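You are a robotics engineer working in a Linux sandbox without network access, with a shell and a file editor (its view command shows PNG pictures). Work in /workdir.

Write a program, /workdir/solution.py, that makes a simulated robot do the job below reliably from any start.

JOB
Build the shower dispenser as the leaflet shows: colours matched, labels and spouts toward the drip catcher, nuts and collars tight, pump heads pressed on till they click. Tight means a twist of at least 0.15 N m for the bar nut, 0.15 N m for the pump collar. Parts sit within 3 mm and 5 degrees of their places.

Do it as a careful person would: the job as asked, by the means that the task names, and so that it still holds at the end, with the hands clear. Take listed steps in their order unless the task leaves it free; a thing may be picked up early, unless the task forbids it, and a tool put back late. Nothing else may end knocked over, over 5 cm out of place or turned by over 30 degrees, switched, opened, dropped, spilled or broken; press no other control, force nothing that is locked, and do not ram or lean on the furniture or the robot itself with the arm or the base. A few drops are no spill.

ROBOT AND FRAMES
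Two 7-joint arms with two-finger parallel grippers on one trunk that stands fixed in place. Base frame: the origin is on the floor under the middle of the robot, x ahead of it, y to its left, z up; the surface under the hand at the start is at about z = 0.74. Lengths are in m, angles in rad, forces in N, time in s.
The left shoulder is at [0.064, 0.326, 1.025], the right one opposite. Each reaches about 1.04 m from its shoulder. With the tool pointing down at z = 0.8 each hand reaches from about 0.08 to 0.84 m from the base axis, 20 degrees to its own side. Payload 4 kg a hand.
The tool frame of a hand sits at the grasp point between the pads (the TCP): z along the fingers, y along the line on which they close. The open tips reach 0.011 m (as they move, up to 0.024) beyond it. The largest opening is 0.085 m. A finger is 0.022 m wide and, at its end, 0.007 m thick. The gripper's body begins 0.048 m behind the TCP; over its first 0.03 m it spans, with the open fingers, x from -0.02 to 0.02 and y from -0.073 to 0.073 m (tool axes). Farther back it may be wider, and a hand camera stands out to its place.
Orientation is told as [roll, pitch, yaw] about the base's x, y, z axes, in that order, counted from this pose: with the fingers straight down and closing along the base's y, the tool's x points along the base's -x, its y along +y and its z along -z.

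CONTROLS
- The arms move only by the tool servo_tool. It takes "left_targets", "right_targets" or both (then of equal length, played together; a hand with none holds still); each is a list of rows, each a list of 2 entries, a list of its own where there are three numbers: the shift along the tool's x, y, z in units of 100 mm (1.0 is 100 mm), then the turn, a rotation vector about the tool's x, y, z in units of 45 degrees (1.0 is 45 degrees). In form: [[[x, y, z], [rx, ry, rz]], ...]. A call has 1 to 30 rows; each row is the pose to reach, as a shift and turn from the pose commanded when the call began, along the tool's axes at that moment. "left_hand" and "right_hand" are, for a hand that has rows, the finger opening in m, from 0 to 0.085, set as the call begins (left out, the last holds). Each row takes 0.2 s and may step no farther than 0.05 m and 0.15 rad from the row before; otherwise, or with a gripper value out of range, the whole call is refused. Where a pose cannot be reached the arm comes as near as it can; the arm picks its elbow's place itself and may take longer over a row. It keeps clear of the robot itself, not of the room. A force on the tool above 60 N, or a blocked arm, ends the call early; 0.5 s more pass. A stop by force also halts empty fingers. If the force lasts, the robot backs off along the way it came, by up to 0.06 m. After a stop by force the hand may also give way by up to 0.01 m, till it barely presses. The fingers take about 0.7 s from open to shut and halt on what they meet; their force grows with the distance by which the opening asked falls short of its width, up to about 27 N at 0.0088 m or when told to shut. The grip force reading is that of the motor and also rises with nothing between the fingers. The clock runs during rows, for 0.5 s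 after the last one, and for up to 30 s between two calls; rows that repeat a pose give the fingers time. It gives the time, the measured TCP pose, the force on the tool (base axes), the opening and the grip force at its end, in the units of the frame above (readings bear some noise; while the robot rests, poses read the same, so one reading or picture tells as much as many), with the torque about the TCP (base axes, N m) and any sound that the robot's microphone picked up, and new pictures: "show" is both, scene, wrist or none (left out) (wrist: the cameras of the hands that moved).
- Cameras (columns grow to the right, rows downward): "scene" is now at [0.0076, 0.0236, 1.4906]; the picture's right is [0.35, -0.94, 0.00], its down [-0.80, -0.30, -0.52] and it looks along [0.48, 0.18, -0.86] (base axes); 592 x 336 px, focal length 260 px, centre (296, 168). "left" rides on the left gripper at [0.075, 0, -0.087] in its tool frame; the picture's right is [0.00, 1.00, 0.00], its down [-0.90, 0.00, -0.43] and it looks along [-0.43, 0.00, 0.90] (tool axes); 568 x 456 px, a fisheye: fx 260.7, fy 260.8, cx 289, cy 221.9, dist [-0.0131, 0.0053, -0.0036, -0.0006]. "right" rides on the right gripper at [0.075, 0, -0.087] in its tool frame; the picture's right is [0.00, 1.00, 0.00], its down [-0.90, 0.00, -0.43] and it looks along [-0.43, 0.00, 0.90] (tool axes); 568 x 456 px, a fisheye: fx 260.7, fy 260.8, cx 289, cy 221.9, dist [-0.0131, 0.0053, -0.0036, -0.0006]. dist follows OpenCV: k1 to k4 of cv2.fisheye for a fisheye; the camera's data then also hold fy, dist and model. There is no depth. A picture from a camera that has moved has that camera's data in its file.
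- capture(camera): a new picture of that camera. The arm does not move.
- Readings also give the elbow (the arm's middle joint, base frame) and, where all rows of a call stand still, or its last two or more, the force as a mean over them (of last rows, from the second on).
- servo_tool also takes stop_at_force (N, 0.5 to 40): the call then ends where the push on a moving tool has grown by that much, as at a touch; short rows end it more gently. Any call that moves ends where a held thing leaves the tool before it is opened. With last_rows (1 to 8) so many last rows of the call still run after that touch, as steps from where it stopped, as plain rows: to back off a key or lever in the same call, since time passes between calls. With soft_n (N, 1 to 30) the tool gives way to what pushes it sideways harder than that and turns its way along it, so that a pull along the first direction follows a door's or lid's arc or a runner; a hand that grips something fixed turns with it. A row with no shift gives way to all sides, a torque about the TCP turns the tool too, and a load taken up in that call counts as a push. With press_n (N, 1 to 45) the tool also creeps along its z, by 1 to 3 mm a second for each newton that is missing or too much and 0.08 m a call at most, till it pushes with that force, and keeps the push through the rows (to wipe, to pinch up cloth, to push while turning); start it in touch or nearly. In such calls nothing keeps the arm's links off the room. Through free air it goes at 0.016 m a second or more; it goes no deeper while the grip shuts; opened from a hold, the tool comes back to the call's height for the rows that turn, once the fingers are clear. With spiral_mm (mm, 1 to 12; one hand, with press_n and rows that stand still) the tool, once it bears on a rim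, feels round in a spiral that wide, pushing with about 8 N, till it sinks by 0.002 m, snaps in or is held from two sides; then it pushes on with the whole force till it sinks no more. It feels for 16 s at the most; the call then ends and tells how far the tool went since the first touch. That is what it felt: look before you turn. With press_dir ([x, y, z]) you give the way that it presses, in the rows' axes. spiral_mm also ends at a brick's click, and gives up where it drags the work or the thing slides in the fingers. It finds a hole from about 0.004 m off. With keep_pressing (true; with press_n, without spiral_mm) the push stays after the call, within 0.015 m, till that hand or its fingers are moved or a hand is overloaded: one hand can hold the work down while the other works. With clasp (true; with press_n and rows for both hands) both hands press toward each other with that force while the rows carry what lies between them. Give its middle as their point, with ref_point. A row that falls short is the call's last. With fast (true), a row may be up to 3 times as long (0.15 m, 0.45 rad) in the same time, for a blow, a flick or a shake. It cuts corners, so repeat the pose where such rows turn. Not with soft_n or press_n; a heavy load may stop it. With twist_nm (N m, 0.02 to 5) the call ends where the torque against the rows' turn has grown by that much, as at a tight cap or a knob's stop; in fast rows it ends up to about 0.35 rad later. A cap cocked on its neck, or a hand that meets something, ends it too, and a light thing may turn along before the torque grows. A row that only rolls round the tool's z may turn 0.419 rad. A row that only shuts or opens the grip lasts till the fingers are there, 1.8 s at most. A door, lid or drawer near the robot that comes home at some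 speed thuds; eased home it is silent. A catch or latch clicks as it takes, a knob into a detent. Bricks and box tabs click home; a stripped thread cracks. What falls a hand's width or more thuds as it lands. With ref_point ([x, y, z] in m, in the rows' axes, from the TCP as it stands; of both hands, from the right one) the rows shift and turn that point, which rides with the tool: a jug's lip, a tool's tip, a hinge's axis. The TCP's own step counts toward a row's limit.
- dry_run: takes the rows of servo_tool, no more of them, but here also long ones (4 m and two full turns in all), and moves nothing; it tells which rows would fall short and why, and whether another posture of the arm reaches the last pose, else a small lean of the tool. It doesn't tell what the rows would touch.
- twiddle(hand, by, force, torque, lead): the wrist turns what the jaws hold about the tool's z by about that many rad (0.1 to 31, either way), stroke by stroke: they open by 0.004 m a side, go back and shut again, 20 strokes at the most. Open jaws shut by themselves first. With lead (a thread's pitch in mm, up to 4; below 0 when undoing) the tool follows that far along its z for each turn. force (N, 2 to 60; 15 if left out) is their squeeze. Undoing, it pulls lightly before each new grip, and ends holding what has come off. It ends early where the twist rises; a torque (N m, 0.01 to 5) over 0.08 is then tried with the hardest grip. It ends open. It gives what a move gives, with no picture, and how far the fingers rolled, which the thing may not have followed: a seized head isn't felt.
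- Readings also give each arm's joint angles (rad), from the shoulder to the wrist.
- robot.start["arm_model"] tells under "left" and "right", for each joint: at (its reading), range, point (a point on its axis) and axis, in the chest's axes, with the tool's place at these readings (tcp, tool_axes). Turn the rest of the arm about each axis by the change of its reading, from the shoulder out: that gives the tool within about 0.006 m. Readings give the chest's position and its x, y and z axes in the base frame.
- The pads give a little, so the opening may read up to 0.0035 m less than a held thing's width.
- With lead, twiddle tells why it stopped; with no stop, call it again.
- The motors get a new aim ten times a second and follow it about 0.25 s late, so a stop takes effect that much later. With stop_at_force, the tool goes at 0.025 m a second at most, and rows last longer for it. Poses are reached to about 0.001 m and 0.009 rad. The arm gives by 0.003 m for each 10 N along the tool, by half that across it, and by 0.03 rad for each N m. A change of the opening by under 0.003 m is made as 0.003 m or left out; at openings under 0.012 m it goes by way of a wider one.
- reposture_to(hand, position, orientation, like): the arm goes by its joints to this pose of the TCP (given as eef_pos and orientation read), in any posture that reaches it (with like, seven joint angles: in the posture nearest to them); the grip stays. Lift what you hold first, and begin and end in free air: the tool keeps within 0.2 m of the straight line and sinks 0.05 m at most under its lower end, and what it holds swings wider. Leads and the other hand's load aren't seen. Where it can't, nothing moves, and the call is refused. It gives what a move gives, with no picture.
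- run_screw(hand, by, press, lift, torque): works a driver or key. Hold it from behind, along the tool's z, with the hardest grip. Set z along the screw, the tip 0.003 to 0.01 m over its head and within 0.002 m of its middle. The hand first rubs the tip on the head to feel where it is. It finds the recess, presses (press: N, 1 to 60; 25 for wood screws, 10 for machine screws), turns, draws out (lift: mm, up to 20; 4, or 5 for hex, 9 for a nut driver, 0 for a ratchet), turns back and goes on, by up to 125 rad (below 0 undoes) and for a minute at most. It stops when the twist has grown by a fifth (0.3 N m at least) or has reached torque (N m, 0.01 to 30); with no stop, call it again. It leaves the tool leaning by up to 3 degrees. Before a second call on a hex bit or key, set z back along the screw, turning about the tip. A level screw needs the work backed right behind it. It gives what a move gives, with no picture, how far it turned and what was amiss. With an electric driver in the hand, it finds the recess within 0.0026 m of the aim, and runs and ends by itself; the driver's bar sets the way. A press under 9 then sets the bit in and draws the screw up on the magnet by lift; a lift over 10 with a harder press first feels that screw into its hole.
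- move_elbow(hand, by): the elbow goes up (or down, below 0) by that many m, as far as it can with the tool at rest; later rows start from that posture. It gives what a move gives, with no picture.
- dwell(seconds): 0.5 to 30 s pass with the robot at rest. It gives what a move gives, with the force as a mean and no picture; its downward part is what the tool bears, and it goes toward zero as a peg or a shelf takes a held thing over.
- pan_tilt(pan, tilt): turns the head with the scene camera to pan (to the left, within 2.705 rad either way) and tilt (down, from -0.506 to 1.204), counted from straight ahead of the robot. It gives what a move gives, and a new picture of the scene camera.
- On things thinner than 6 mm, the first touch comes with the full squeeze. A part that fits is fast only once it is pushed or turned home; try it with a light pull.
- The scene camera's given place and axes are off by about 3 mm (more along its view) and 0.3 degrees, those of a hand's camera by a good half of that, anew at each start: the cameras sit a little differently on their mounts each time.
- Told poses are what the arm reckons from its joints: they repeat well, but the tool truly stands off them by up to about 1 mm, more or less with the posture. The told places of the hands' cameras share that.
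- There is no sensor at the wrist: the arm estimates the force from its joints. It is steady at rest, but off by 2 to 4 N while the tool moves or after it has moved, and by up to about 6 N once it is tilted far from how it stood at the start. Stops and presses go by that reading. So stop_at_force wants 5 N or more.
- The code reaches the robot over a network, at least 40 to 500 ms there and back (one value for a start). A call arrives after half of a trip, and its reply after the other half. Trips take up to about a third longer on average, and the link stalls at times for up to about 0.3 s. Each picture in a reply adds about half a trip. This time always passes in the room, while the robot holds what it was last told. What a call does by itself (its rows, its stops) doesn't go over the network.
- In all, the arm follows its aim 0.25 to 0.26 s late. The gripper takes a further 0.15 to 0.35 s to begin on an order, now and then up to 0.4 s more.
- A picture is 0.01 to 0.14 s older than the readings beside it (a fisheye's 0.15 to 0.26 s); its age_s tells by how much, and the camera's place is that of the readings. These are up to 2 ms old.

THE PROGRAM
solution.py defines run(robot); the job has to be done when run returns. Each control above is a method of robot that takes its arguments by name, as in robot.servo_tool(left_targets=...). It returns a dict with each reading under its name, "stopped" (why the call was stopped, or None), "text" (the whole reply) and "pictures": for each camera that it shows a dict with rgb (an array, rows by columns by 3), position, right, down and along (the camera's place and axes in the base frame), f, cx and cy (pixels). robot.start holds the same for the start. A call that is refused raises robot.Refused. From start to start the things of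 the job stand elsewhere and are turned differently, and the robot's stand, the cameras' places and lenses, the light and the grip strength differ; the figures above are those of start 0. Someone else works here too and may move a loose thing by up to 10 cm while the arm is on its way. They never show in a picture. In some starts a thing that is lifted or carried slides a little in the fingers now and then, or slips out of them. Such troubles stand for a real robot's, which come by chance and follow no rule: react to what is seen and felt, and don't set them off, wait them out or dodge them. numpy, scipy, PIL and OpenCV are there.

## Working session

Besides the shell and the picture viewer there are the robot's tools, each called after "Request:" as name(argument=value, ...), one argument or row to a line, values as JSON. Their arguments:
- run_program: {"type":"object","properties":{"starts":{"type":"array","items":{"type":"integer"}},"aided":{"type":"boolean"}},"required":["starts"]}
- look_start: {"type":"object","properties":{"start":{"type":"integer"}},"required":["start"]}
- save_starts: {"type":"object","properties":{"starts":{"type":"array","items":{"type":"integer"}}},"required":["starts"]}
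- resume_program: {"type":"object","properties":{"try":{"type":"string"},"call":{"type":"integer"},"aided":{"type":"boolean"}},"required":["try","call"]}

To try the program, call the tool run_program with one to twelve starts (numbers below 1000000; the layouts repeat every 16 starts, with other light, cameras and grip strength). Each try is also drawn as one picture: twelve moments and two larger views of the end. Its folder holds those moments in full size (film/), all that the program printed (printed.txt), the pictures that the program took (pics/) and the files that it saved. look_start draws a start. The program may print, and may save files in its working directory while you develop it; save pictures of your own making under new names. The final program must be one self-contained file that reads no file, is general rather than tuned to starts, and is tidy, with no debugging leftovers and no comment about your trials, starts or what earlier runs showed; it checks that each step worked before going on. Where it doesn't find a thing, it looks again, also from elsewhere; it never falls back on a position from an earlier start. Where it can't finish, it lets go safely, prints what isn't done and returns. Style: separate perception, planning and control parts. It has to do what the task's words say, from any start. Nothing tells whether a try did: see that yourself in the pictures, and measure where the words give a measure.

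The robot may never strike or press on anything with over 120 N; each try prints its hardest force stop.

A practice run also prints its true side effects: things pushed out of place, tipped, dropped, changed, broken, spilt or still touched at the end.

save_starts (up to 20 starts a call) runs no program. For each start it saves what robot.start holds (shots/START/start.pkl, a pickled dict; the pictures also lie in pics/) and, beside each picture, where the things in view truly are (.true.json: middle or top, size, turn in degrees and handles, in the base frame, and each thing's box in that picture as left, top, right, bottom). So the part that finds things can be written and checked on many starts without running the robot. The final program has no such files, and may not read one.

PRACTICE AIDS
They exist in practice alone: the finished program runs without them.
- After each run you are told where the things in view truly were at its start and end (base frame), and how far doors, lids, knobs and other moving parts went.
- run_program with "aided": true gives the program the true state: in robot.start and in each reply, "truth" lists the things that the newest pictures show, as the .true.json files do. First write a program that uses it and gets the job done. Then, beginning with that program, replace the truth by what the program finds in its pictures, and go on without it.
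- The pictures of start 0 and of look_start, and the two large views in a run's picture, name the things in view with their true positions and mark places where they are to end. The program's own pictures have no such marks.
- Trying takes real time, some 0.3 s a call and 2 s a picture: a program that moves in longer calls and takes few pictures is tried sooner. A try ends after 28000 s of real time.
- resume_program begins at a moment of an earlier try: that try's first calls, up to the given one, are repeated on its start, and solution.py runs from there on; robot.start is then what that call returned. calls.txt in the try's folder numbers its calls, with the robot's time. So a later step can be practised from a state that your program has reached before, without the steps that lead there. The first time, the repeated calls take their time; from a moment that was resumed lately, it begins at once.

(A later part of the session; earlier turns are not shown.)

```bash
cd /workdir && ls src dev old && wc -l src/* && cat dev/build && cat src/a_geometry.py src/b_kit.py
```

```text
dev:
base.py
build
cal.pkl
cal0.py
extra_drops.py
hooks.py
inhand.pkl
lib.py
mont.py
py
replay.py
show.py
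sub.py
sum.py
t_offsets.py
t_survey.py
tape.py
view.py

old:
src1
src2

src:
a_geometry.py
b_kit.py
c_perception.py
d_planning.py
e_control.py
f_job.py
  316 src/a_geometry.py
  192 src/b_kit.py
  388 src/c_perception.py
  290 src/d_planning.py
  141 src/e_control.py
  436 src/f_job.py
 1763 total
#!/bin/bash
# dev/build            -> with harness;  dev/build final -> clean;  dev/build RUN CALL -> harness, resuming
cd /workdir
if [ "$1" = final ]; then cat src/[a-f]_*.py > solution.py; exit; fi
R=None; [ -n "$1" ] && R="('/workdir/runs/$1', $2)"
{ cat src/[a-f]_*.py dev/hooks.py; echo "RESUME = $R"; [ -f dev/extra.py ] && cat dev/extra.py; } > solution.py
python3 -c "import solution" 
"""Builds the shower dispenser with the left arm, guided by its hand camera.

Sections: geometry, the kit, perception, planning, control, the job.
Lengths are in m, angles in rad, forces in N; poses are 4 x 4 matrices.
"""
from dataclasses import dataclass
from functools import lru_cache
from itertools import product
from typing import NamedTuple

import cv2
import numpy as np
from scipy.fft import fft2, ifft2
from scipy.optimize import least_squares
from scipy.spatial.transform import Rotation

# =============================================================================
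# Geometry
# =============================================================================

UP = np.array([0.0, 0.0, 1.0])
FINGERS_DOWN = np.diag([-1.0, 1.0, -1.0])
TURN = 2 * np.pi


def wrap(angle, period=TURN):
    return (angle + period / 2) % period - period / 2


def heading(yaw):
    return np.array([np.cos(yaw), np.sin(yaw), 0.0])


def bearing(vector):
    return np.arctan2(vector[1], vector[0])


def turned(rotation_vector):
    return Rotation.from_rotvec(rotation_vector).as_matrix()


def turn_of(matrix):
    return Rotation.from_matrix(matrix).as_rotvec()


def frame(position=(0, 0, 0), axes=np.eye(3)):
    pose = np.eye(4)
    pose[:3, :3], pose[:3, 3] = axes, position
    return pose


def upright(position, yaw=0.0):
    return frame(position, turned(UP * yaw))


def inverse(pose):
    return np.linalg.inv(pose)


def carry(pose, points):
    """Points given in a frame, expressed in the frame's parent."""
    return np.asarray(points) @ pose[:3, :3].T + pose[:3, 3]


def nudged(pose, twist):
    """The pose shifted by twist[:3] and turned about its origin by twist[3:]."""
    return frame(pose[:3, 3] + twist[:3], turned(twist[3:]) @ pose[:3, :3])


def yaw_of(pose):
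    return bearing(pose[:3, 0])


def tilt_of(pose):
    return np.arccos(np.clip(pose[2, 2], -1, 1))


def at_height(point, z):
    return np.array([point[0], point[1], z])


def spacing(a, b):
    """Horizontal distance between two points."""
    return np.hypot(a[0] - b[0], a[1] - b[1])


class Hand(NamedTuple):
    """A pose of the tool. Yaw is counted on through whole turns; a positive
    pitch leans the wrist away from the camera's side, about the closing axis."""
    position: np.ndarray
    yaw: float
    pitch: float = 0.0
    roll: float = 0.0

    @property
    def pose(self):
        axes = Rotation.from_euler("xyz", [self.roll, self.pitch, self.yaw]).as_matrix()
        return frame(self.position, axes @ FINGERS_DOWN)

    def at(self, position):
        return self._replace(position=np.asarray(position, float))

    def raised(self, by):
        return self.at(self.position + UP * by)

    def at_height(self, z):
        return self.at(at_height(self.position, z))


def hand_of(pose, yaw_near):
    roll, pitch, yaw = Rotation.from_matrix(pose[:3, :3] @ FINGERS_DOWN).as_euler("xyz")
    return Hand(pose[:3, 3], yaw_near + wrap(yaw - yaw_near), pitch, roll)


class Block(NamedTuple):
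    """An upright prism with a rounded rectangle for its outline."""
    length: float
    width: float
    bottom: float
    top: float
    corner: float = 0.0
    x: float = 0.0
    y: float = 0.0
    holes: tuple = ()       # (offset along x, radius) of round holes through it
    sharp: bool = True      # whether its edges show well in a picture

    def shifted(self, by):
        return self._replace(x=self.x + by[0], y=self.y + by[1],
                             bottom=self.bottom + by[2], top=self.top + by[2])

    def margin(self, points):
        """How far outside the outline the points lie, seen from above."""
        x, y = points[..., 0] - self.x, points[..., 1] - self.y
        a = np.abs(x) - self.length / 2 + self.corner
        b = np.abs(y) - self.width / 2 + self.corner
        side = (np.hypot(np.maximum(a, 0), np.maximum(b, 0))
                + np.minimum(np.maximum(a, b), 0) - self.corner)
        for offset, radius in self.holes:
            side = np.maximum(side, radius - np.hypot(x - offset, y))
        return side

    def skin(self, pitch=0.006):
        """Points spread over the block's surface."""
        sizes = np.array([self.length, self.width, self.top - self.bottom])
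        axes = [np.linspace(-size / 2, size / 2, 2 + int(size / pitch)) for size in sizes]
        grid = np.stack(np.meshgrid(*axes), -1).reshape(-1, 3)
        points = grid + (self.x, self.y, (self.bottom + self.top) / 2)
        margin = self.margin(points)
        outer = (margin > -pitch) | np.isclose(np.abs(grid[:, 2]), sizes[2] / 2)
        return np.vstack([points[outer & (margin < 0.001)], self.corners()])

    def corners(self):
        """Points whose hull is the block, with round corners as polygons."""
        angles = (np.arange(16) + 0.5) * TURN / 16
        c, s = np.cos(angles), np.sin(angles)
        x = self.x + np.sign(c) * (self.length / 2 - self.corner) + c * self.corner
        y = self.y + np.sign(s) * (self.width / 2 - self.corner) + s * self.corner
        return np.unique([(a, b, z) for a, b in zip(x, y) for z in (self.bottom, self.top)], axis=0)

    def rim(self):
        """Edge samples round the top face and its holes."""
        a, b = self.length / 2 - self.corner, self.width / 2 - self.corner
        wall, pieces = self.top - self.bottom, []
        for k, (sx, sy) in enumerate(((1, 1), (-1, 1), (-1, -1), (1, -1))):
            centre = np.array([self.x + sx * a, self.y + sy * b, self.top])
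            start = centre + self.corner * heading((k + 1) * TURN / 4)
            side = 2 * (b if k % 2 else a) * heading((k + 2) * TURN / 4)
            pieces += [arc(centre, self.corner, wall, k * TURN / 4, TURN / 4),
                       segment(start, start + side, wall)]
        for offset, radius in self.holes:
            hole = arc([self.x + offset, self.y, self.top], radius, wall)
            hole[:, OUTWARD] *= -1
            pieces.append(hole)
        return np.vstack(pieces)


def disc(radius, bottom, top, bore=0.0, **more):
    return Block(2 * radius, 2 * radius, bottom, top, radius,
                 holes=((0.0, bore),) if bore else (), **more)


# An edge sample is a row: its point, the edge's direction, the direction away
# from the material, the height of the wall under it, the length it stands for.
POINT, ALONG, OUTWARD, WALL, SHARE = slice(0, 3), slice(3, 6), slice(6, 9), 9, 10


def arc(centre, radius, wall, start=0.0, sweep=TURN):
    count = int(np.ceil(radius * sweep / 0.0015))
    angles = start + (np.arange(count) + 0.5) * sweep / max(count, 1)
    rows = [[*(centre + radius * heading(a)), *heading(a + TURN / 4), *heading(a),
             wall, radius * sweep / count] for a in angles]
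    return np.reshape(rows, (-1, 11))


def segment(start, end, wall):
    """A straight edge with the material on its left."""
    run = np.subtract(end, start)
    length = np.linalg.norm(run)
    count = int(np.ceil(length / (0.002 if length < 0.06 else 0.004) - 1e-6))
    rows = [[*(start + run * (k + 0.5) / count), *run / length,
             *heading(bearing(run) - TURN / 4), wall, length / count] for k in range(count)]
    return np.reshape(rows, (-1, 11))


def flanks(x, y, bottom, top):
    """The two upright edges of an outline seen from the side of +x."""
    return np.vstack([segment([x, side * y, bottom], [x, side * y, top], 0) for side in (-1, 1)])


class Shape:
    """A rigid body: blocks for its bulk, edge samples for its look."""

    def __init__(self, blocks, edges=(), period=TURN):
        self.blocks = list(blocks)
        self.period = period    # the turn after which it looks the same; 0 if round
        self.top = max(block.top for block in self.blocks)
        self.hull = np.vstack([block.corners() for block in self.blocks])
        self.radius = np.hypot(*self.hull[:, :2].T).max()
        self.drawn = list(edges)
        self.edges = np.vstack([np.zeros((0, 11)), *self.drawn,
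                                *(block.rim() for block in self.blocks if block.sharp)])
        self.edge_length = self.edges[:, SHARE].sum()

    def with_parts(self, parts):
        """This shape together with others, given as (shape, offset)."""
        blocks, edges = list(self.blocks), list(self.drawn)
        for shape, offset in parts:
            blocks += [block.shifted(offset) for block in shape.blocks]
            edges += [rows + np.r_[offset, np.zeros(8)] for rows in shape.drawn]
        return Shape(blocks, edges, self.period)

    def showing(self, *edges):
        """The same bulk with other edge samples."""
        return Shape([block._replace(sharp=False) for block in self.blocks], edges, self.period)

    def look(self, eye, close=False):
        """The edge samples that an eye above can see, and how clearly each shows.
        Seen close up, the feet of the walls show well too."""
        edges, sight = self.edges, eye - self.edges[:, POINT]
        feet = edges - np.outer(edges[:, WALL], np.r_[UP, np.zeros(8)])
        walled = np.sum(sight * edges[:, OUTWARD], axis=1) > 0
        normals = np.cross(sight, edges[:, ALONG])
        subtended = (walled * edges[:, WALL] * np.abs(normals[:, 2])
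                     / np.linalg.norm(normals, axis=1) / np.linalg.norm(sight, axis=1))
        weights = np.r_[np.where(subtended > 0.002, 0.4, 1.0),
                        (subtended > 0.011) * (1.0 if close else 0.3 * (edges[:, WALL] < 0.02))]
        edges, shown = np.vstack([edges, feet]), weights > 0
        shown[shown] = self.shows(edges[shown, POINT], eye)
        return edges[shown], weights[shown]

    def shows(self, points, eye):
        """Which points of its surface the shape leaves in sight of an eye above."""
        rays = (eye - points) / np.maximum(eye[2] - points[:, 2:], 0.001)
        shown = np.ones(len(points), bool)
        for block in self.blocks:
            low = np.maximum(block.bottom - points[:, 2], 0.0005)
            high = block.top - points[:, 2]
            under = np.flatnonzero(shown & (high > low))
            rises = np.linspace(low[under], high[under], 2 + int((block.top - block.bottom) / 0.008))
            on_the_way = points[under] + rises[..., None] * rays[under]
            shown[under] = block.margin(on_the_way).min(axis=0) > -0.0002
        return shown


class Solid:
    """How a body looks from any side: the outline of its convex lumps, each the
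    hull of some blocks, and the rims on the faces that look up and down."""

    def __init__(self, lumps, upper=(), lower=(), period=TURN):
        self.lumps = [np.vstack([block.corners() for block in lump]) for lump in lumps]
        self.rims = [(side, rim) for side, rims in ((1, upper), (-1, lower)) for rim in rims]
        self.period, self.hull = period, np.vstack(self.lumps)
        self.middle = (self.hull.min(axis=0) + self.hull.max(axis=0)) / 2
        self.radius = np.linalg.norm(self.hull - self.middle, axis=1).max()
        self.edge_length = 4 * self.radius

    def look(self, eye, close=False):
        """The edge samples that an eye can see, and how clearly each shows."""
        axes = np.linalg.svd([self.middle - eye])[2]

        def flat(points):
            depth, *across = axes @ (points - eye).T
            return (across / depth).T

        def covered(points, lumps):
            inside = np.zeros(len(points), bool)
            for corners in (flat(outlines[k]) for k in lumps):
                sides, rays = np.roll(corners, -1, axis=0) - corners, flat(points)[:, None] - corners
                inside |= np.all(sides[:, 0] * rays[..., 1] > sides[:, 1] * rays[..., 0], axis=1)
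            return inside

        outlines = [lump[cv2.convexHull(flat(lump).astype(np.float32), returnPoints=False)[:, 0]]
                    for lump in self.lumps]
        every, pieces = range(len(outlines)), []
        for k, outline in enumerate(outlines):
            edges = polygon(outline)
            pieces.append((edges[~covered(edges[:, POINT], set(every) - {k})], 1.0))
        for side, rim in self.rims:
            if side * (eye[2] - rim[0, 2]) > 0.3 * np.linalg.norm(eye - self.middle):
                nearer = [k for k in every if np.min(side * (self.lumps[k][:, 2] - rim[0, 2])) > -1e-4]
                pieces.append((rim[~covered(rim[:, POINT], nearer)], 0.7))
        return (np.vstack([edges for edges, _ in pieces]),
                np.concatenate([np.full(len(edges), weight) for edges, weight in pieces]))


def polygon(corners):
    """Edge samples all round a polygon in space."""
    runs = np.roll(corners, -1, axis=0) - corners
    lengths = np.linalg.norm(runs, axis=1)
    ends, count = np.cumsum(lengths), int(np.clip(lengths.sum() / 0.002, 8, 150))
    marks = (np.arange(count) + 0.5) * ends[-1] / count
    side = np.searchsorted(ends, marks)
    rows = np.zeros((count, 11))
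    rows[:, ALONG], rows[:, SHARE] = runs[side] / lengths[side, None], ends[-1] / count
    rows[:, POINT] = corners[side] + rows[:, ALONG] * (marks - (ends - lengths)[side])[:, None]
    return rows


# =============================================================================
# The kit. Each shape has its origin at the middle of its foot, its length
# along x and its front (label, spout, the stand's catcher side) toward -y.
# =============================================================================

TABLE = 0.740
TRAY = TABLE + 0.004
POCKETS = (-0.072, 0.0, 0.072)
POSTS = (-0.122, 0.122)
RACK_HOLES = tuple((x, 0, 0.004) for x in (-0.070, 0.0, 0.070))

STAND = Shape([Block(0.2735, 0.1255, 0, 0.0105, 0.004, y=-0.027),
               Block(0.204, 0.060, 0.012, 0.025, sharp=False,
                     holes=tuple((x, 0.026) for x in POCKETS)),
               *(disc(0.006, 0.012, 0.109, x=x, sharp=False) for x in POSTS),
               *(disc(0.003, 0.109, 0.129, x=x) for x in POSTS)],
              [arc([x, 0, 0.0123], 0.016, 0) for x in POCKETS])
DOTS = STAND.showing(*STAND.drawn)
RACK = Shape([Block(0.210, 0.032, 0.099, 0.103),
              *(Block(0.006, 0.032, 0, 0.099, x=x, sharp=False) for x in (-0.102, 0.102))],
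             period=np.pi)
CATCHER = Shape([Block(0.200, 0.034, 0, 0.018, 0.005)], period=np.pi)
FLASK = Shape([Block(0.050, 0.050, 0, 0.089, 0.008),
               Block(0.040, 0.040, 0.089, 0.096, 0.008, sharp=False),
               disc(0.012, 0.096, 0.128, 0.0094)], period=TURN / 4)
BAR = Shape([Block(0.2675, 0.044, 0, 0.008, 0.001,
                   holes=(*((x, 0.0142) for x in POCKETS), *((x, 0.0037) for x in POSTS)))],
            period=np.pi)
NUT = Shape([disc(0.007, 0, 0.003, sharp=False), disc(0.0121, 0.003, 0.013, 0.0035)], period=0)
RING = Shape([disc(0.0185, 0, 0.008, 0.0135)], period=0)
CORE = Shape([disc(0.0027, 0, 0.077, sharp=False), disc(0.008, 0.077, 0.100, sharp=False),
              disc(0.0125, 0.100, 0.1018), disc(0.0063, 0.1018, 0.1168),
              disc(0.003, 0.1168, 0.129)], period=0)
COLLAR = Shape([disc(0.0166, 0, 0.018, 0.0074, sharp=False)],
               [arc([0, 0, 0.018], 0.0166, 0.018), arc([0, 0, 0.018], 0.0074, 0)], period=0)
HEAD = Shape([disc(0.006, 0, 0.0125, sharp=False), disc(0.0114, 0.0125, 0.021, sharp=False),
              disc(0.0121, 0.021, 0.023), Block(0.008, 0.042, 0.014, 0.0195, y=-0.031, sharp=False)],
             [arc([0, 0, 0], 0.006, 0), arc([0, 0, 0.0125], 0.0114, 0),
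              segment([-0.0058, -0.0125, 0.0205], [-0.0039, -0.0520, 0.0200], 0.006),
              segment([-0.0039, -0.0520, 0.0200], [0.0039, -0.0520, 0.0200], 0.006),
              segment([0.0039, -0.0520, 0.0200], [0.0058, -0.0125, 0.0205], 0.006)])

# How parts look to the camera of the hand that holds them, from the side of +x.
HELD_FLASK = FLASK.showing(Block(0.050, 0.050, 0, 0, 0.008).rim(), flanks(0.0203, 0.0243, 0.006, 0.08),
                           disc(0.012, 0.128, 0.128, 0.0094).rim(), flanks(0.002, 0.012, 0.108, 0.126),
                           *(arc([-0.017, y, 0.090], 0.008, 0, start, TURN / 4)
                             for y, start in ((0.017, TURN / 4), (-0.017, TURN / 2))))
HELD_CORE = CORE.showing(CORE.edges, flanks(0, 0.0027, 0, 0.077), arc([0, 0, 0], 0.0027, 0),
                         flanks(0.001, 0.008, 0.079, 0.100), arc([0, 0, 0.077], 0.008, 0))



def circles(z, *radii, x=0.0):
    return [arc([x, 0, z], radius, 0) for radius in radii]


# How parts look that have fallen and may lie any way up.
FALLEN_CATCHER = Solid([CATCHER.blocks], [CATCHER.edges, Block(0.196, 0.030, 0, 0.018, 0.004).rim()],
                       [Block(0.200, 0.034, 0, 0, 0.005).rim()], np.pi)
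FALLEN_FLASK = Solid([[Block(0.050, 0.050, 0.005, 0.089, 0.008), Block(0.042, 0.042, 0, 0.096, 0.006)],
                      FLASK.blocks[2:]], circles(0.128, 0.012, 0.0094), period=TURN / 4)
FALLEN_BAR = Solid([BAR.blocks], [BAR.edges], [BAR.blocks[0]._replace(top=0).rim()], np.pi)
FALLEN_NUT = Solid([[block] for block in NUT.blocks], circles(0.013, 0.0121, 0.0035),
                   circles(0.003, 0.0121) + circles(0, 0.007, 0.0035), 0)
FALLEN_RING = Solid([RING.blocks], circles(0.008, 0.0185, 0.0135), circles(0, 0.0185, 0.0135), 0)
FALLEN_CORE = Solid([[disc(0.0027, 0, 0.067)], [disc(0.0027, 0.067, 0.068), CORE.blocks[1]],
                     *([block] for block in CORE.blocks[2:])], circles(0.1018, 0.0125), circles(0.1, 0.0125), 0)
FALLEN_COLLAR = Solid([COLLAR.blocks], circles(0.018, 0.0166, 0.0074),
                      circles(0, 0.0166, 0.014) + circles(0.016, 0.0074), 0)
FALLEN_HEAD = Solid([HEAD.blocks[:1], HEAD.blocks[1:3],
                     [Block(0.0116, 0.001, 0.013, 0.0205, y=-0.010), Block(0.0078, 0.001, 0.0145, 0.020, y=-0.0515)]],
                    circles(0.023, 0.0121), circles(0.0125, 0.0114) + circles(0, 0.006, 0.003))

FULL_RACK = RACK.with_parts([(CORE, hole) for hole in RACK_HOLES])
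COLOURS = ("orange", "green", "blue")       # in the order of their strongest channel


class Kind(NamedTuple):
    """How parts of one kind are found, held and fitted."""
    name: str
    shape: Shape
    fallen: Solid
    rests: tuple            # the poses in which it may lie, but for its place and yaw
    span: float             # its width between the pads
    tips: float             # the height over its foot down to which the fingers go
    grips: tuple            # the yaws of the hand, relative to it, that suit it
    seatings: int           # how many ways round it fits its seat
    entry: float            # the height over its seat at which it may first touch
    caught: float           # from this height over its seat, it drops in by itself
    guide: float = None     # over this height, the stand's edges at the seat guide it
    drive: float = 0.0      # the last stretch, by which it is screwed or pressed on
    lead: float = 0.0       # its thread's pitch
    paint: tuple = None     # the radius and height at which its colour shows
    stations: tuple = (0,)  # where along its length it may be held
    dip: float = 0.0        # how much lower than its tip a leaning finger's corner may go
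    held: Shape = None      # its look in the hand, where that differs
    play: float = 0.003     # how far it may turn as the pads close on it

    @property
    def long(self):
        return self.shape.period == np.pi


def resting(*heights, tilt=0.0):
    return tuple(frame((0, 0, z), turned([tilt, 0, 0])) for z in heights)


ACROSS, ANY_YAW = (0, np.pi), tuple(np.arange(24) * TURN / 24)
BESIDE_SPOUT = tuple(side * TURN / 4 + skew for side in (1, -1) for skew in (0, 0.6, -0.6))
CATCHERS = Kind("drip catcher", CATCHER, FALLEN_CATCHER, resting(TRAY), 0.034, 0.009, ACROSS, 2, 0.008, 0.0025,
                stations=(0, -0.021, 0.021, -0.042, 0.042))
FLASKS = Kind("flask", FLASK, FALLEN_FLASK, resting(TRAY), 0.050, 0.071, ANY_YAW[::6], 1, 0.013, 0.008, guide=0.0,
              paint=(0.019, 0.092), held=HELD_FLASK)
BARS = Kind("bar", BAR, FALLEN_BAR, resting(TRAY + 0.012, TRAY), 0.044, 0.0007, ACROSS, 2, 0.031, 0.012,
            stations=(0, -0.036, 0.036))
NUTS = Kind("nut", NUT, FALLEN_NUT, resting(TRAY), 0.024, 0.0015, ANY_YAW, 24, 0.012, 0.003, guide=0.11,
            drive=0.006, lead=0.001)
RINGS = Kind("ring", RING, FALLEN_RING, resting(TRAY), 0.037, 0.0012, ANY_YAW, 24, 0.023, 0.012, guide=0.13,
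             paint=(0.016, 0.008))
CORES = Kind("pump core", CORE, FALLEN_CORE, resting(TRAY + 0.004), 0.013, 0.104, ANY_YAW, 24, 0.100, 0.015, guide=0.13,
             held=HELD_CORE)
COLLARS = Kind("collar", COLLAR, FALLEN_COLLAR, resting(TRAY), 0.033, 0.0035, ANY_YAW, 24, 0.042, 0.005, guide=0.13,
               drive=0.006, lead=0.002)
HEADS = Kind("pump head", HEAD, FALLEN_HEAD, resting(TRAY, tilt=0.05) + resting(TRAY + 0.002, tilt=0.3),
             0.0246, 0.0105, BESIDE_SPOUT, 1, 0.012, 0.003, guide=0.15, drive=0.006, dip=0.0075, play=0.04)
STANDS = Kind("stand", STAND, None, resting(TABLE), 0.0, 0.0, (), 0, 0.0, 0.0)
RACKS = Kind("rack of pump cores", FULL_RACK, None, resting(TRAY), 0.0, 0.0, (), 0, 0.0, 0.0)


@dataclass(eq=False)
class Thing:
    """One thing on the table, and where it was last seen."""
    kind: Kind
    colour: str = None
    pose: np.ndarray = None
    shape: Shape = None

    def __post_init__(self):
        self.shape = self.shape or self.kind.shape

    @property
    def position(self):
        return self.pose[:3, 3]


class Step(NamedTuple):
    kind: Kind
    seat: tuple             # where its foot ends, in the stand's frame
    colour: str = None

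    def __str__(self):
        return f"{self.colour or ''} {self.kind.name}".strip()


def leaflet(dot_colours):
    """The leaflet's steps in their order, given the colours of the stand's dots."""
    columns = list(zip(POCKETS, dot_colours))
    return [Step(CATCHERS, (0, -0.0633, 0.012)),
            *(Step(FLASKS, (x, 0, 0.012), colour) for x, colour in columns),
            Step(BARS, (0, 0, 0.109)),
            *(Step(NUTS, (x, 0, 0.117)) for x in POSTS),
            *(Step(RINGS, (x, 0, 0.117), colour) for x, colour in columns),
            *(Step(CORES, (x, 0, 0.040)) for x in POCKETS),
            *(Step(COLLARS, (x, 0, 0.127)) for x in POCKETS),
            *(Step(HEADS, (x, 0, 0.157)) for x in POCKETS)]


CAMERA = np.array([0.075, 0.0, -0.087])     # in the tool frame


def tip_reach(opening):
    """How far the fingertips stand beyond the TCP; the fingers swing on links."""
    link = 0.05715
    return 0.011 + np.sqrt(link ** 2 - (opening / 2 - 0.0056) ** 2) - 0.766 * link


def hand_blocks(opening):
    """The gripper and its camera, in the tool frame."""
    tip, half, knuckle = tip_reach(opening), opening / 2, 0.069 - (0.085 - opening) ** 2
    blocks = [Block(0.016, 0.070, -0.055, -0.048), Block(0.040, 0.070, -0.100, -0.055),
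              disc(0.040, -0.300, -0.098),
              Block(0.022, 0.040, -0.120, -0.080, x=-0.048),
              Block(0.060, 0.028, -0.125, -0.080, x=0.068),
              Block(0.050, 0.094, -0.170, -0.130, x=0.055)]
    for side in (-1, 1):
        blocks += [Block(0.022, 0.008, tip - 0.038, tip, y=side * (half + 0.004)),
                   Block(0.039, 0.031, tip - 0.062, tip - 0.038, y=side * (half + 0.0155))]
        for outer, back in zip(np.linspace(half + 0.031, knuckle, 4)[1:], (0.053, 0.067, 0.082)):
            blocks.append(Block(0.027, 0.030, -0.092, tip - back, y=side * (outer - 0.015)))
    return blocks
```

```bash
cd /workdir && cat src/c_perception.py
```

```text
# =============================================================================
# Perception: shapes are found by matching their edges in hand camera pictures
# =============================================================================

SEEN, FOUND = 0.45, 0.55    # least scores: where a thing is expected, and elsewhere


def edge_field(image, valid):
    """Per pixel: the edge's doubled direction as a vector that is about 1 long
    on the ridge of any clear edge, and the edge's plain strength."""
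    smooth = cv2.GaussianBlur(image, (0, 0), 0.7)
    gx, gy = cv2.Sobel(smooth, -1, 1, 0) / 8, cv2.Sobel(smooth, -1, 0, 1) / 8
    xx, yy, xy = (gx * gx).sum(2), (gy * gy).sum(2), (gx * gy).sum(2)
    grain = np.percentile((xx + yy)[valid], 30) if valid.any() else 1.0
    scale = valid / (cv2.dilate(xx + yy, np.ones((3, 3))) + 5 * grain + 1)
    return np.dstack([(xx - yy) * scale, 2 * xy * scale, np.sqrt(xx + yy)]).astype(np.float32)


def lookup(image, pixels, interpolation=cv2.INTER_LINEAR):
    pixels = np.atleast_3d(pixels).astype(np.float32)
    return cv2.remap(image, pixels[..., 0], pixels[..., 1], interpolation)


class View:
    """One fisheye picture, with the hand and what it holds masked out."""

    def __init__(self, picture, mount, hand_pose, opening, held=None):
        self.picture, self.hand_pose = picture, hand_pose
        self.rgb = picture["rgb"].astype(np.float32)
        self.remount(mount)
        rows, columns = np.indices(self.rgb.shape[:2])
        lens = np.hypot(columns - picture["cx"], rows - picture["cy"]) < 1.03 * picture["f"]
        lens[:3], lens[-3:], lens[:, :3], lens[:, -3:] = False, False, False, False
        gripper = [b for b in hand_blocks(opening) if b.x == 0 and b.top > -0.09]
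        self.beside_hand = self.without(lens, gripper, hand_pose)
        self.beside_load = (self.without(self.beside_hand, held[0].blocks, held[1])
                            if held else self.beside_hand)
        self.edges = edge_field(self.rgb, lens)

    def remount(self, mount):
        """Corrects the told camera pose by a shift and a turn in its own frame."""
        told = np.column_stack([self.picture[key] for key in ("right", "down", "along")])
        self.eye = self.picture["position"] + told @ mount[:3]
        self.axes = told @ turned(mount[3:])

    def project(self, points):
        picture = self.picture
        x, y, z = np.moveaxis((points - self.eye) @ self.axes, -1, 0)
        radius = np.hypot(x, y) + 1e-12
        angle = np.arctan2(radius, z)
        gain = angle * np.polyval([*picture["dist"][::-1], 1], angle ** 2) / radius
        return np.stack([picture["cx"] + picture["f"] * gain * x,
                         picture["cy"] + picture["fy"] * gain * y], -1)

    def without(self, mask, blocks, pose):
        hidden = np.zeros(mask.shape, np.uint8)
        for block in blocks:
            outline = cv2.convexHull(self.project(carry(pose, block.corners())).astype(np.int32))
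            cv2.fillConvexPoly(hidden, outline, 1)
        return mask & (cv2.dilate(hidden, np.ones((5, 5))) == 0)

    def sees(self, points, in_hand=False):
        mask = self.beside_hand if in_hand else self.beside_load
        pixels = self.project(points).reshape(-1, points.shape[-2], 2)
        return lookup(mask.astype(np.uint8), pixels, cv2.INTER_NEAREST).reshape(points.shape[:-1]) > 0

    def colours(self, points):
        """The colours of those of the points that are in sight."""
        return lookup(self.rgb, self.project(points)[None])[0][self.sees(points)]


class Fit(NamedTuple):
    pose: np.ndarray
    score: float    # about 1 where all edges in sight match, about 0 by chance
    seen: float     # the length of edge in sight, as a share of all in one view


class Trace:
    """The edges of a posed shape that one view should show, and how they move
    in the picture, across themselves, when the shape is nudged."""

    def __init__(self, view, shape, pose, in_hand=False):
        self.view = view
        edges, weights = shape.look(carry(inverse(pose), view.eye), in_hand)
        shown = view.sees(carry(pose, edges[:, POINT]), in_hand) if len(edges) else []
        self.edges, self.weights = edges[shown], (weights * edges[:, SHARE] / 0.002)[shown]
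        self.seen = self.weights.sum() * 0.002 / shape.edge_length
        self.locate(self.edges, pose)

    def locate(self, edges, pose):
        self.points = carry(pose, edges[:, POINT])
        self.pixels = self.view.project(self.points)
        along = self.view.project(self.points + 1e-4 * edges[:, ALONG] @ pose[:3, :3].T) - self.pixels
        self.across = along[:, ::-1] * (1, -1) / np.linalg.norm(along, axis=1, keepdims=True)
        self.lever = self.points - pose[:3, 3]

    def rates(self):
        """Pixels across each edge per unit of twist."""
        moved = self.view.project(self.points + 1e-4 * np.eye(3)[:, None]) - self.pixels
        shift = np.sum(moved * self.across, axis=2).T / 1e-4
        return np.hstack([shift, np.cross(self.lever, shift)])

    def profiles(self, offsets):
        """The evidence of a parallel edge, and its strength, at offsets across."""
        pixels = self.pixels[:, None] + offsets[:, None] * self.across[:, None]
        found = lookup(self.view.edges, pixels, cv2.INTER_CUBIC)
        x, y = self.across[:, :1], self.across[:, 1:]
        return found[..., 0] * (x * x - y * y) + found[..., 1] * 2 * x * y, found[..., 2]

    def nearest_edges(self, span):
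        """The offset of the picture's edge from each sample, and the trust in it."""
        offsets = np.arange(-span - 1, span + 1.01, 0.5)
        evidence, strength = self.profiles(offsets)
        left, middle, right = strength[:, :-2], strength[:, 1:-1], strength[:, 2:]
        merit = (middle >= left) * (middle > right) * np.maximum(evidence[:, 1:-1], 0)
        best = np.argmax(merit * np.sqrt(np.abs(middle)) * np.exp(-(offsets[1:-1] / span) ** 2), axis=1)
        left, middle, right, merit = (a[np.arange(len(best)), best] for a in (left, middle, right, merit))
        between = np.clip((left - right) / (2 * (left - 2 * middle + right) - 1e-6), -1, 1)
        return offsets[1:-1][best] + 0.5 * between, merit


def traces_of(views, shape, pose, in_hand=False):
    traces = [Trace(view, shape, pose, in_hand) for view in views]
    return [trace for trace in traces if len(trace.edges) >= 6]


def fit(views, shape, pose, leeway, in_hand=False):
    """Refines a pose. The rows of leeway are the twists by which it may be off."""
    leeway, amounts = np.asarray(leeway), np.zeros(len(leeway))
    for stage, span in enumerate((None, 2.0, 1.5, 1.5)):
        now = nudged(pose, amounts @ leeway)
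        if stage < 2:
            traces = traces_of(views, shape, now, in_hand)
        if not traces:
            return Fit(pose, 0.0, 0.0)
        for trace in traces:
            trace.locate(trace.edges, now)
        rates = np.vstack([trace.rates() for trace in traces]) @ leeway.T
        weights = np.concatenate([trace.weights for trace in traces])
        if span is None:
            amounts = best_guess(traces, rates, weights)
            continue
        offsets, trust = np.hstack([trace.nearest_edges(span) for trace in traces])
        change = np.zeros_like(amounts)
        for scale in (1.0, 0.6, 0.4, 0.3, 0.3):
            pull = weights * trust / (1 + ((offsets - rates @ change) / scale) ** 2) / 0.5 ** 2
            change = np.linalg.solve(rates.T * pull @ rates + np.eye(len(change)),
                                     rates.T * pull @ offsets - amounts)
        amounts = amounts + change
    evidence = np.concatenate([trace.profiles(np.array([-0.5, 0, 0.5]))[0].max(axis=1)
                               for trace in traces])
    return Fit(nudged(pose, amounts @ leeway), np.average(evidence, weights=weights),
               max(trace.seen for trace in traces))


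def best_guess(traces, rates, weights):
    """Tries poses all over the leeway and returns the one with most evidence."""
    span = int(min(np.abs(rates).sum(axis=1).max() + 1, 24))
    evidence = np.vstack([trace.profiles(np.arange(-span, span + 0.1, 0.5))[0] for trace in traces])
    evidence = cv2.GaussianBlur(evidence, (7, 1), 1.2)
    some = slice(None, None, 1 + len(weights) // 400)
    rates, weights, evidence = rates[some], weights[some], evidence[some]
    best, random = np.zeros(rates.shape[1]), np.random.default_rng(0)
    for spread in (1.0, 0.3, 0.1):
        guesses = best + spread * random.uniform(-1, 1, (1000, len(best)))
        guesses[0] = best
        index = np.clip(np.rint(2 * (guesses @ rates.T + span)), 0, 4 * span).astype(int)
        support = evidence[np.arange(len(weights)), index] @ weights / weights.sum()
        best = guesses[np.argmax(support - 0.01 * (guesses ** 2).sum(axis=1))]
    return best


def sliding(shape, reach, turn=None):
    """The leeway of a thing that lies on a level surface."""
    leeway = np.diag([reach, reach, 0, 0, 0, reach / shape.radius if turn is None else turn])
    return leeway[[0, 1, 5] if shape.period else [0, 1]]


def lying(thing, pose, reach, rise=0.003):
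    """The leeway of a thing whose height is in doubt too; a head may also rock."""
    rocking = [np.r_[0, 0, 0, 0.08 * pose[:3, 0]]] if thing.kind is HEADS else []
    return np.vstack([sliding(thing.shape, reach), [0, 0, rise, 0, 0, 0], *rocking])


def gripped(pose, hand_pose, slide, tilt, play):
    """The leeway of a part between the pads: it may slide and turn on them."""
    x, y, z = hand_pose[:3, :3].T
    pads = carry(hand_pose, (0, 0, 0.015))
    shifts = [np.r_[shift, 0, 0, 0] for shift in (slide * x, 0.0005 * y, slide * z)]
    turns = [np.r_[np.cross(turn, pose[:3, 3] - pads), turn] for turn in (tilt * y, play * x, play * z)]
    return np.array(shifts + turns)


def grip_seen(view, kind, pose):
    """The pose of a held part that was at this pose unless it has slid."""
    shape, hand = kind.held or kind.shape, view.hand_pose
    toward = bearing(carry(inverse(pose), view.eye))
    facing = upright((0, 0, 0), toward - wrap(toward, shape.period) if shape.period else toward)
    pose = pose @ facing
    firm = fit([view], shape, pose, gripped(pose, hand, 0.0005, kind.play, kind.play), in_hand=True)
    steps = gripped(pose, hand, 0.006, 0.09, 0)[[0, 2, 3]]
    slid = []
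    for counts in product((-1, 0, 1), repeat=3):
        start = nudged(pose, counts @ steps)
        found = fit([view], shape, start, gripped(start, hand, 0.0035, 0.05, kind.play), in_hand=True)
        moved = carry(inverse(pose) @ found.pose, [(0, 0, 0), (0, 0, shape.top)]) - [(0, 0, 0), (0, 0, shape.top)]
        slid.append((found.score * min(found.seen / max(firm.seen, 0.01) + 0.2, 1) - 5 * np.abs(moved).max(), found))
    merit, found = max(slid, key=lambda option: option[0])
    best = found if merit > firm.score + 0.06 else firm
    return best._replace(pose=best.pose @ inverse(facing))


def calibrate(views, pose):
    """The camera's true mount and the stand's pose, from views all round its dots."""
    marks = []
    for view in views:
        own = fit([view], DOTS, pose, np.diag([0.008, 0.008, 0.007, 0, 0, 0.03])[[0, 1, 2, 5]])
        if own.score < 0.6:
            return None
        trace = Trace(view, DOTS, own.pose)
        offsets, trust = trace.nearest_edges(2.0)
        marks.append((trace, trace.pixels + offsets[:, None] * trace.across,
                      np.sqrt(trace.weights * trust)))

    def stand_pose(x):
        return nudged(pose, np.array([x[6], x[7], 0, 0, 0, x[8]]))

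    def misfit(x):
        errors = [x[:6] / 0.003]
        for trace, pixels, trust in marks:
            trace.view.remount(x[:6])
            rims = trace.edges[:, POINT] + x[9] * trace.edges[:, OUTWARD]
            model = trace.view.project(carry(stand_pose(x), rims))
            errors.append(trust * np.sum((model - pixels) * trace.across, axis=1) / 0.3)
        return np.concatenate(errors)

    found = least_squares(misfit, np.zeros(10), loss="soft_l1", x_scale=0.001)
    return (found.x[:6], stand_pose(found.x)) if np.median(np.abs(found.fun)) < 1.0 else None


class Plan:
    """Views laid onto level planes over a stretch of the table, for wide searches."""

    def __init__(self, views, low, high, cell=0.0015, steep=4):
        self.views, self.low, self.cell, self.steep = views, np.array(low[:2]), cell, steep
        self.fields, self.searches = {}, {}
        self.xs, self.ys = (np.arange(low[k], high[k], cell) for k in (0, 1))
        self.size = cv2.getOptimalDFTSize(len(self.ys)), cv2.getOptimalDFTSize(len(self.xs))

    def field(self, z):
        """The spectrum of the mean edge field at a height; steep views count most."""
        key = round(z / 0.002)
        if key not in self.fields:
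            total = np.zeros((len(self.ys), len(self.xs), 3), np.float32)
            for view in self.views:
                height = view.eye[2] - z
                near = [np.flatnonzero(np.abs(axis - view.eye[k]) < height)
                        for k, axis in enumerate((self.xs, self.ys))]
                if min(map(len, near)) < 8:
                    continue
                x, y = np.meshgrid(self.xs[near[0]], self.ys[near[1]])
                points = np.dstack([x, y, np.full_like(x, z)])
                slant = np.hypot(x - view.eye[0], y - view.eye[1]) / height
                valid = view.sees(points) & (slant < 1)
                weight = valid * np.exp(-self.steep * slant ** 2)
                found = edge_field(lookup(view.rgb, view.project(points), cv2.INTER_CUBIC), valid)
                found[..., 2] = 1
                total[np.ix_(near[1], near[0])] += found * weight[..., None]
            mean = cv2.GaussianBlur(total[..., :2] / (total[..., 2:] + 0.01), (0, 0), 0.7)
            self.fields[key] = fft2(mean[..., 0] + 1j * mean[..., 1], self.size)
        return self.fields[key]

    def guesses(self, shape, rest):
        key = shape, rest.tobytes()
        if key not in self.searches:
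            self.searches[key] = [pose for _, pose in self.search(shape, rest, shape.period, 8)]
        return self.searches[key]

    def search(self, shape, rest, sweep, count):
        """The likeliest poses of a shape that rests as in the pose rest, slid anywhere
        on the plan and turned by up to sweep, with their scores."""
        edges = shape.look(carry(inverse(rest), UP * 10))[0]
        yaws = np.arange(0, sweep or 1e-9, 3 * self.cell / shape.radius)
        heights = carry(rest, edges[:, POINT])[:, 2]
        levels = np.round(heights / 0.008)
        layers = [(levels == level, self.field(heights[levels == level].mean())) for level in np.unique(levels)]
        size = self.size
        best, best_yaw = np.full(size, -1.0), np.zeros(size)
        for yaw in yaws:
            pose = upright((0, 0, 0), yaw) @ rest
            cells = np.rint(carry(pose, edges[:, POINT]) / self.cell).astype(int)
            along = edges[:, ALONG] @ pose[:3, :3].T
            votes = -np.exp(2j * np.arctan2(along[:, 1], along[:, 0])) * edges[:, SHARE]
            product = 0
            for chosen, transform in layers:
                stamp = np.zeros(size, np.complex64)
                np.add.at(stamp, (cells[chosen, 1] % size[0], cells[chosen, 0] % size[1]), votes[chosen])
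                product = product + transform * np.conj(fft2(stamp))
            score = ifft2(product).real / edges[:, SHARE].sum()
            best_yaw[score > best] = yaw
            best = np.maximum(best, score)
        poses = []
        for _ in range(count):
            row, column = np.unravel_index(np.argmax(best), size)
            place = (*(self.low + self.cell * np.array([column, row])), 0)
            poses.append((best[row, column], upright(place, best_yaw[row, column]) @ rest))
            cv2.circle(best, (int(column), int(row)), int(0.01 / self.cell), -1.0, -1)
        return poses


def closest_views(views, shape, pose, count=2):
    top = carry(pose, [(0, 0, shape.top)])
    return sorted((view for view in views if view.sees(top)[0]),
                  key=lambda view: spacing(view.eye, top[0]))[:count]


def colour_at(views, pose, radius, height):
    """The name of the colour on a level circle, or None if it is grey."""
    circle = carry(pose, arc([0, 0, height], radius, 0)[:, POINT])
    colours = np.vstack([view.colours(circle) for view in views] + [np.zeros((1, 3))])
    chroma = (colours - colours.min(axis=1, keepdims=True)) / (colours.max(axis=1, keepdims=True) + 20)
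    vivid = np.median(chroma[chroma.max(axis=1) >= np.median(chroma.max(axis=1))], axis=0)
    return COLOURS[np.argmax(vivid)] if vivid.max() > 0.15 else None


def has_label(view, pose):
    """Whether the front of the flask is paler than its shoulder, as the label is."""
    def saturation(points):
        colours = view.colours(carry(pose, points))
        return np.median(np.ptp(colours, axis=1) / (colours.max(axis=1) + 5)) if len(colours) else np.nan

    patch = [(x, -0.025, z) for x in np.linspace(-0.014, 0.014, 8) for z in np.linspace(0.03, 0.06, 8)]
    above_patch = [(x, -0.025, 0.082) for x in np.linspace(-0.014, 0.014, 8)]
    return saturation(patch) < 0.6 * saturation(above_patch)


def sighted(views, thing, pose, reach):
    """The thing's fit near a pose, if it is there and of the right colour."""
    views = closest_views(views, thing.shape, pose)
    found = fit(views, thing.shape, pose, lying(thing, pose, reach))
    if found.score < SEEN or found.seen < 0.2:
        return None
    if thing.colour and colour_at(views, found.pose, *thing.kind.paint) != thing.colour:
        return None
    return found


def settled(views, thing, pose):
    """The fit at the height at which the thing is laid out, or at which it would
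    rest on the bare table, if the pose is about that high."""
    if thing.kind is STANDS:
        return upright(at_height(pose[:3, 3], TABLE), yaw_of(pose))
    rest = min(thing.kind.rests,
               key=lambda rest: abs(rest[2, 3] - pose[2, 3]) + 0.02 * abs(tilt_of(rest) - tilt_of(pose)))
    for level in (rest[2, 3], max(rest[2, 3] + TABLE - TRAY, TABLE)):
        if -0.0028 < pose[2, 3] - level < 0.004:
            pose = frame(at_height(pose[:3, 3], level), pose[:3, :3])
            views = closest_views(views, thing.shape, pose)
            return fit(views, thing.shape, pose, lying(thing, pose, 0.001, rise=0)).pose
    return pose


def seated(views, kind, pose):
    """The fit of a part that was set down at this pose and may have been held up."""
    tilts = [np.r_[0, 0, 0, 0.1 * pose[:3, 0]], np.r_[0, 0, 0, 0.02 * pose[:3, 1]]] if kind.long else []
    fits = [fit(views, kind.shape, nudged(pose, np.r_[UP * rise, 0, 0, 0]),
                np.vstack([sliding(kind.shape, 0.003), [0, 0, 0.004, 0, 0, 0], *tilts]))
            for rise in (0.0, 0.006, 0.012)]
    best = max(fits, key=lambda found: found.score - 5 * abs(found.pose[2, 3] - pose[2, 3]))
    return best if best.score > SEEN and best.seen > 0.15 else None


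def overlap(shape, pose, other):
    """Whether the middle of a posed shape falls on another thing."""
    middle = carry(inverse(other.pose) @ pose, (0, 0, shape.top / 2))
    return any(block.margin(middle) < 0.008 or block._replace(holes=()).margin(middle) < 0
               for block in other.shape.blocks)


def discover(plan, thing, others):
    """The best fit of a thing anywhere on the plan where no other thing is."""
    guesses = [pose for rest in thing.kind.rests for pose in plan.guesses(thing.shape, rest)
               if not any(overlap(thing.shape, pose, other) for other in others)]
    fits = [sighted(plan.views, thing, pose, 0.003) for pose in guesses]
    return max((found for found in fits if found and found.score > FOUND),
               key=lambda found: found.score, default=None)
```

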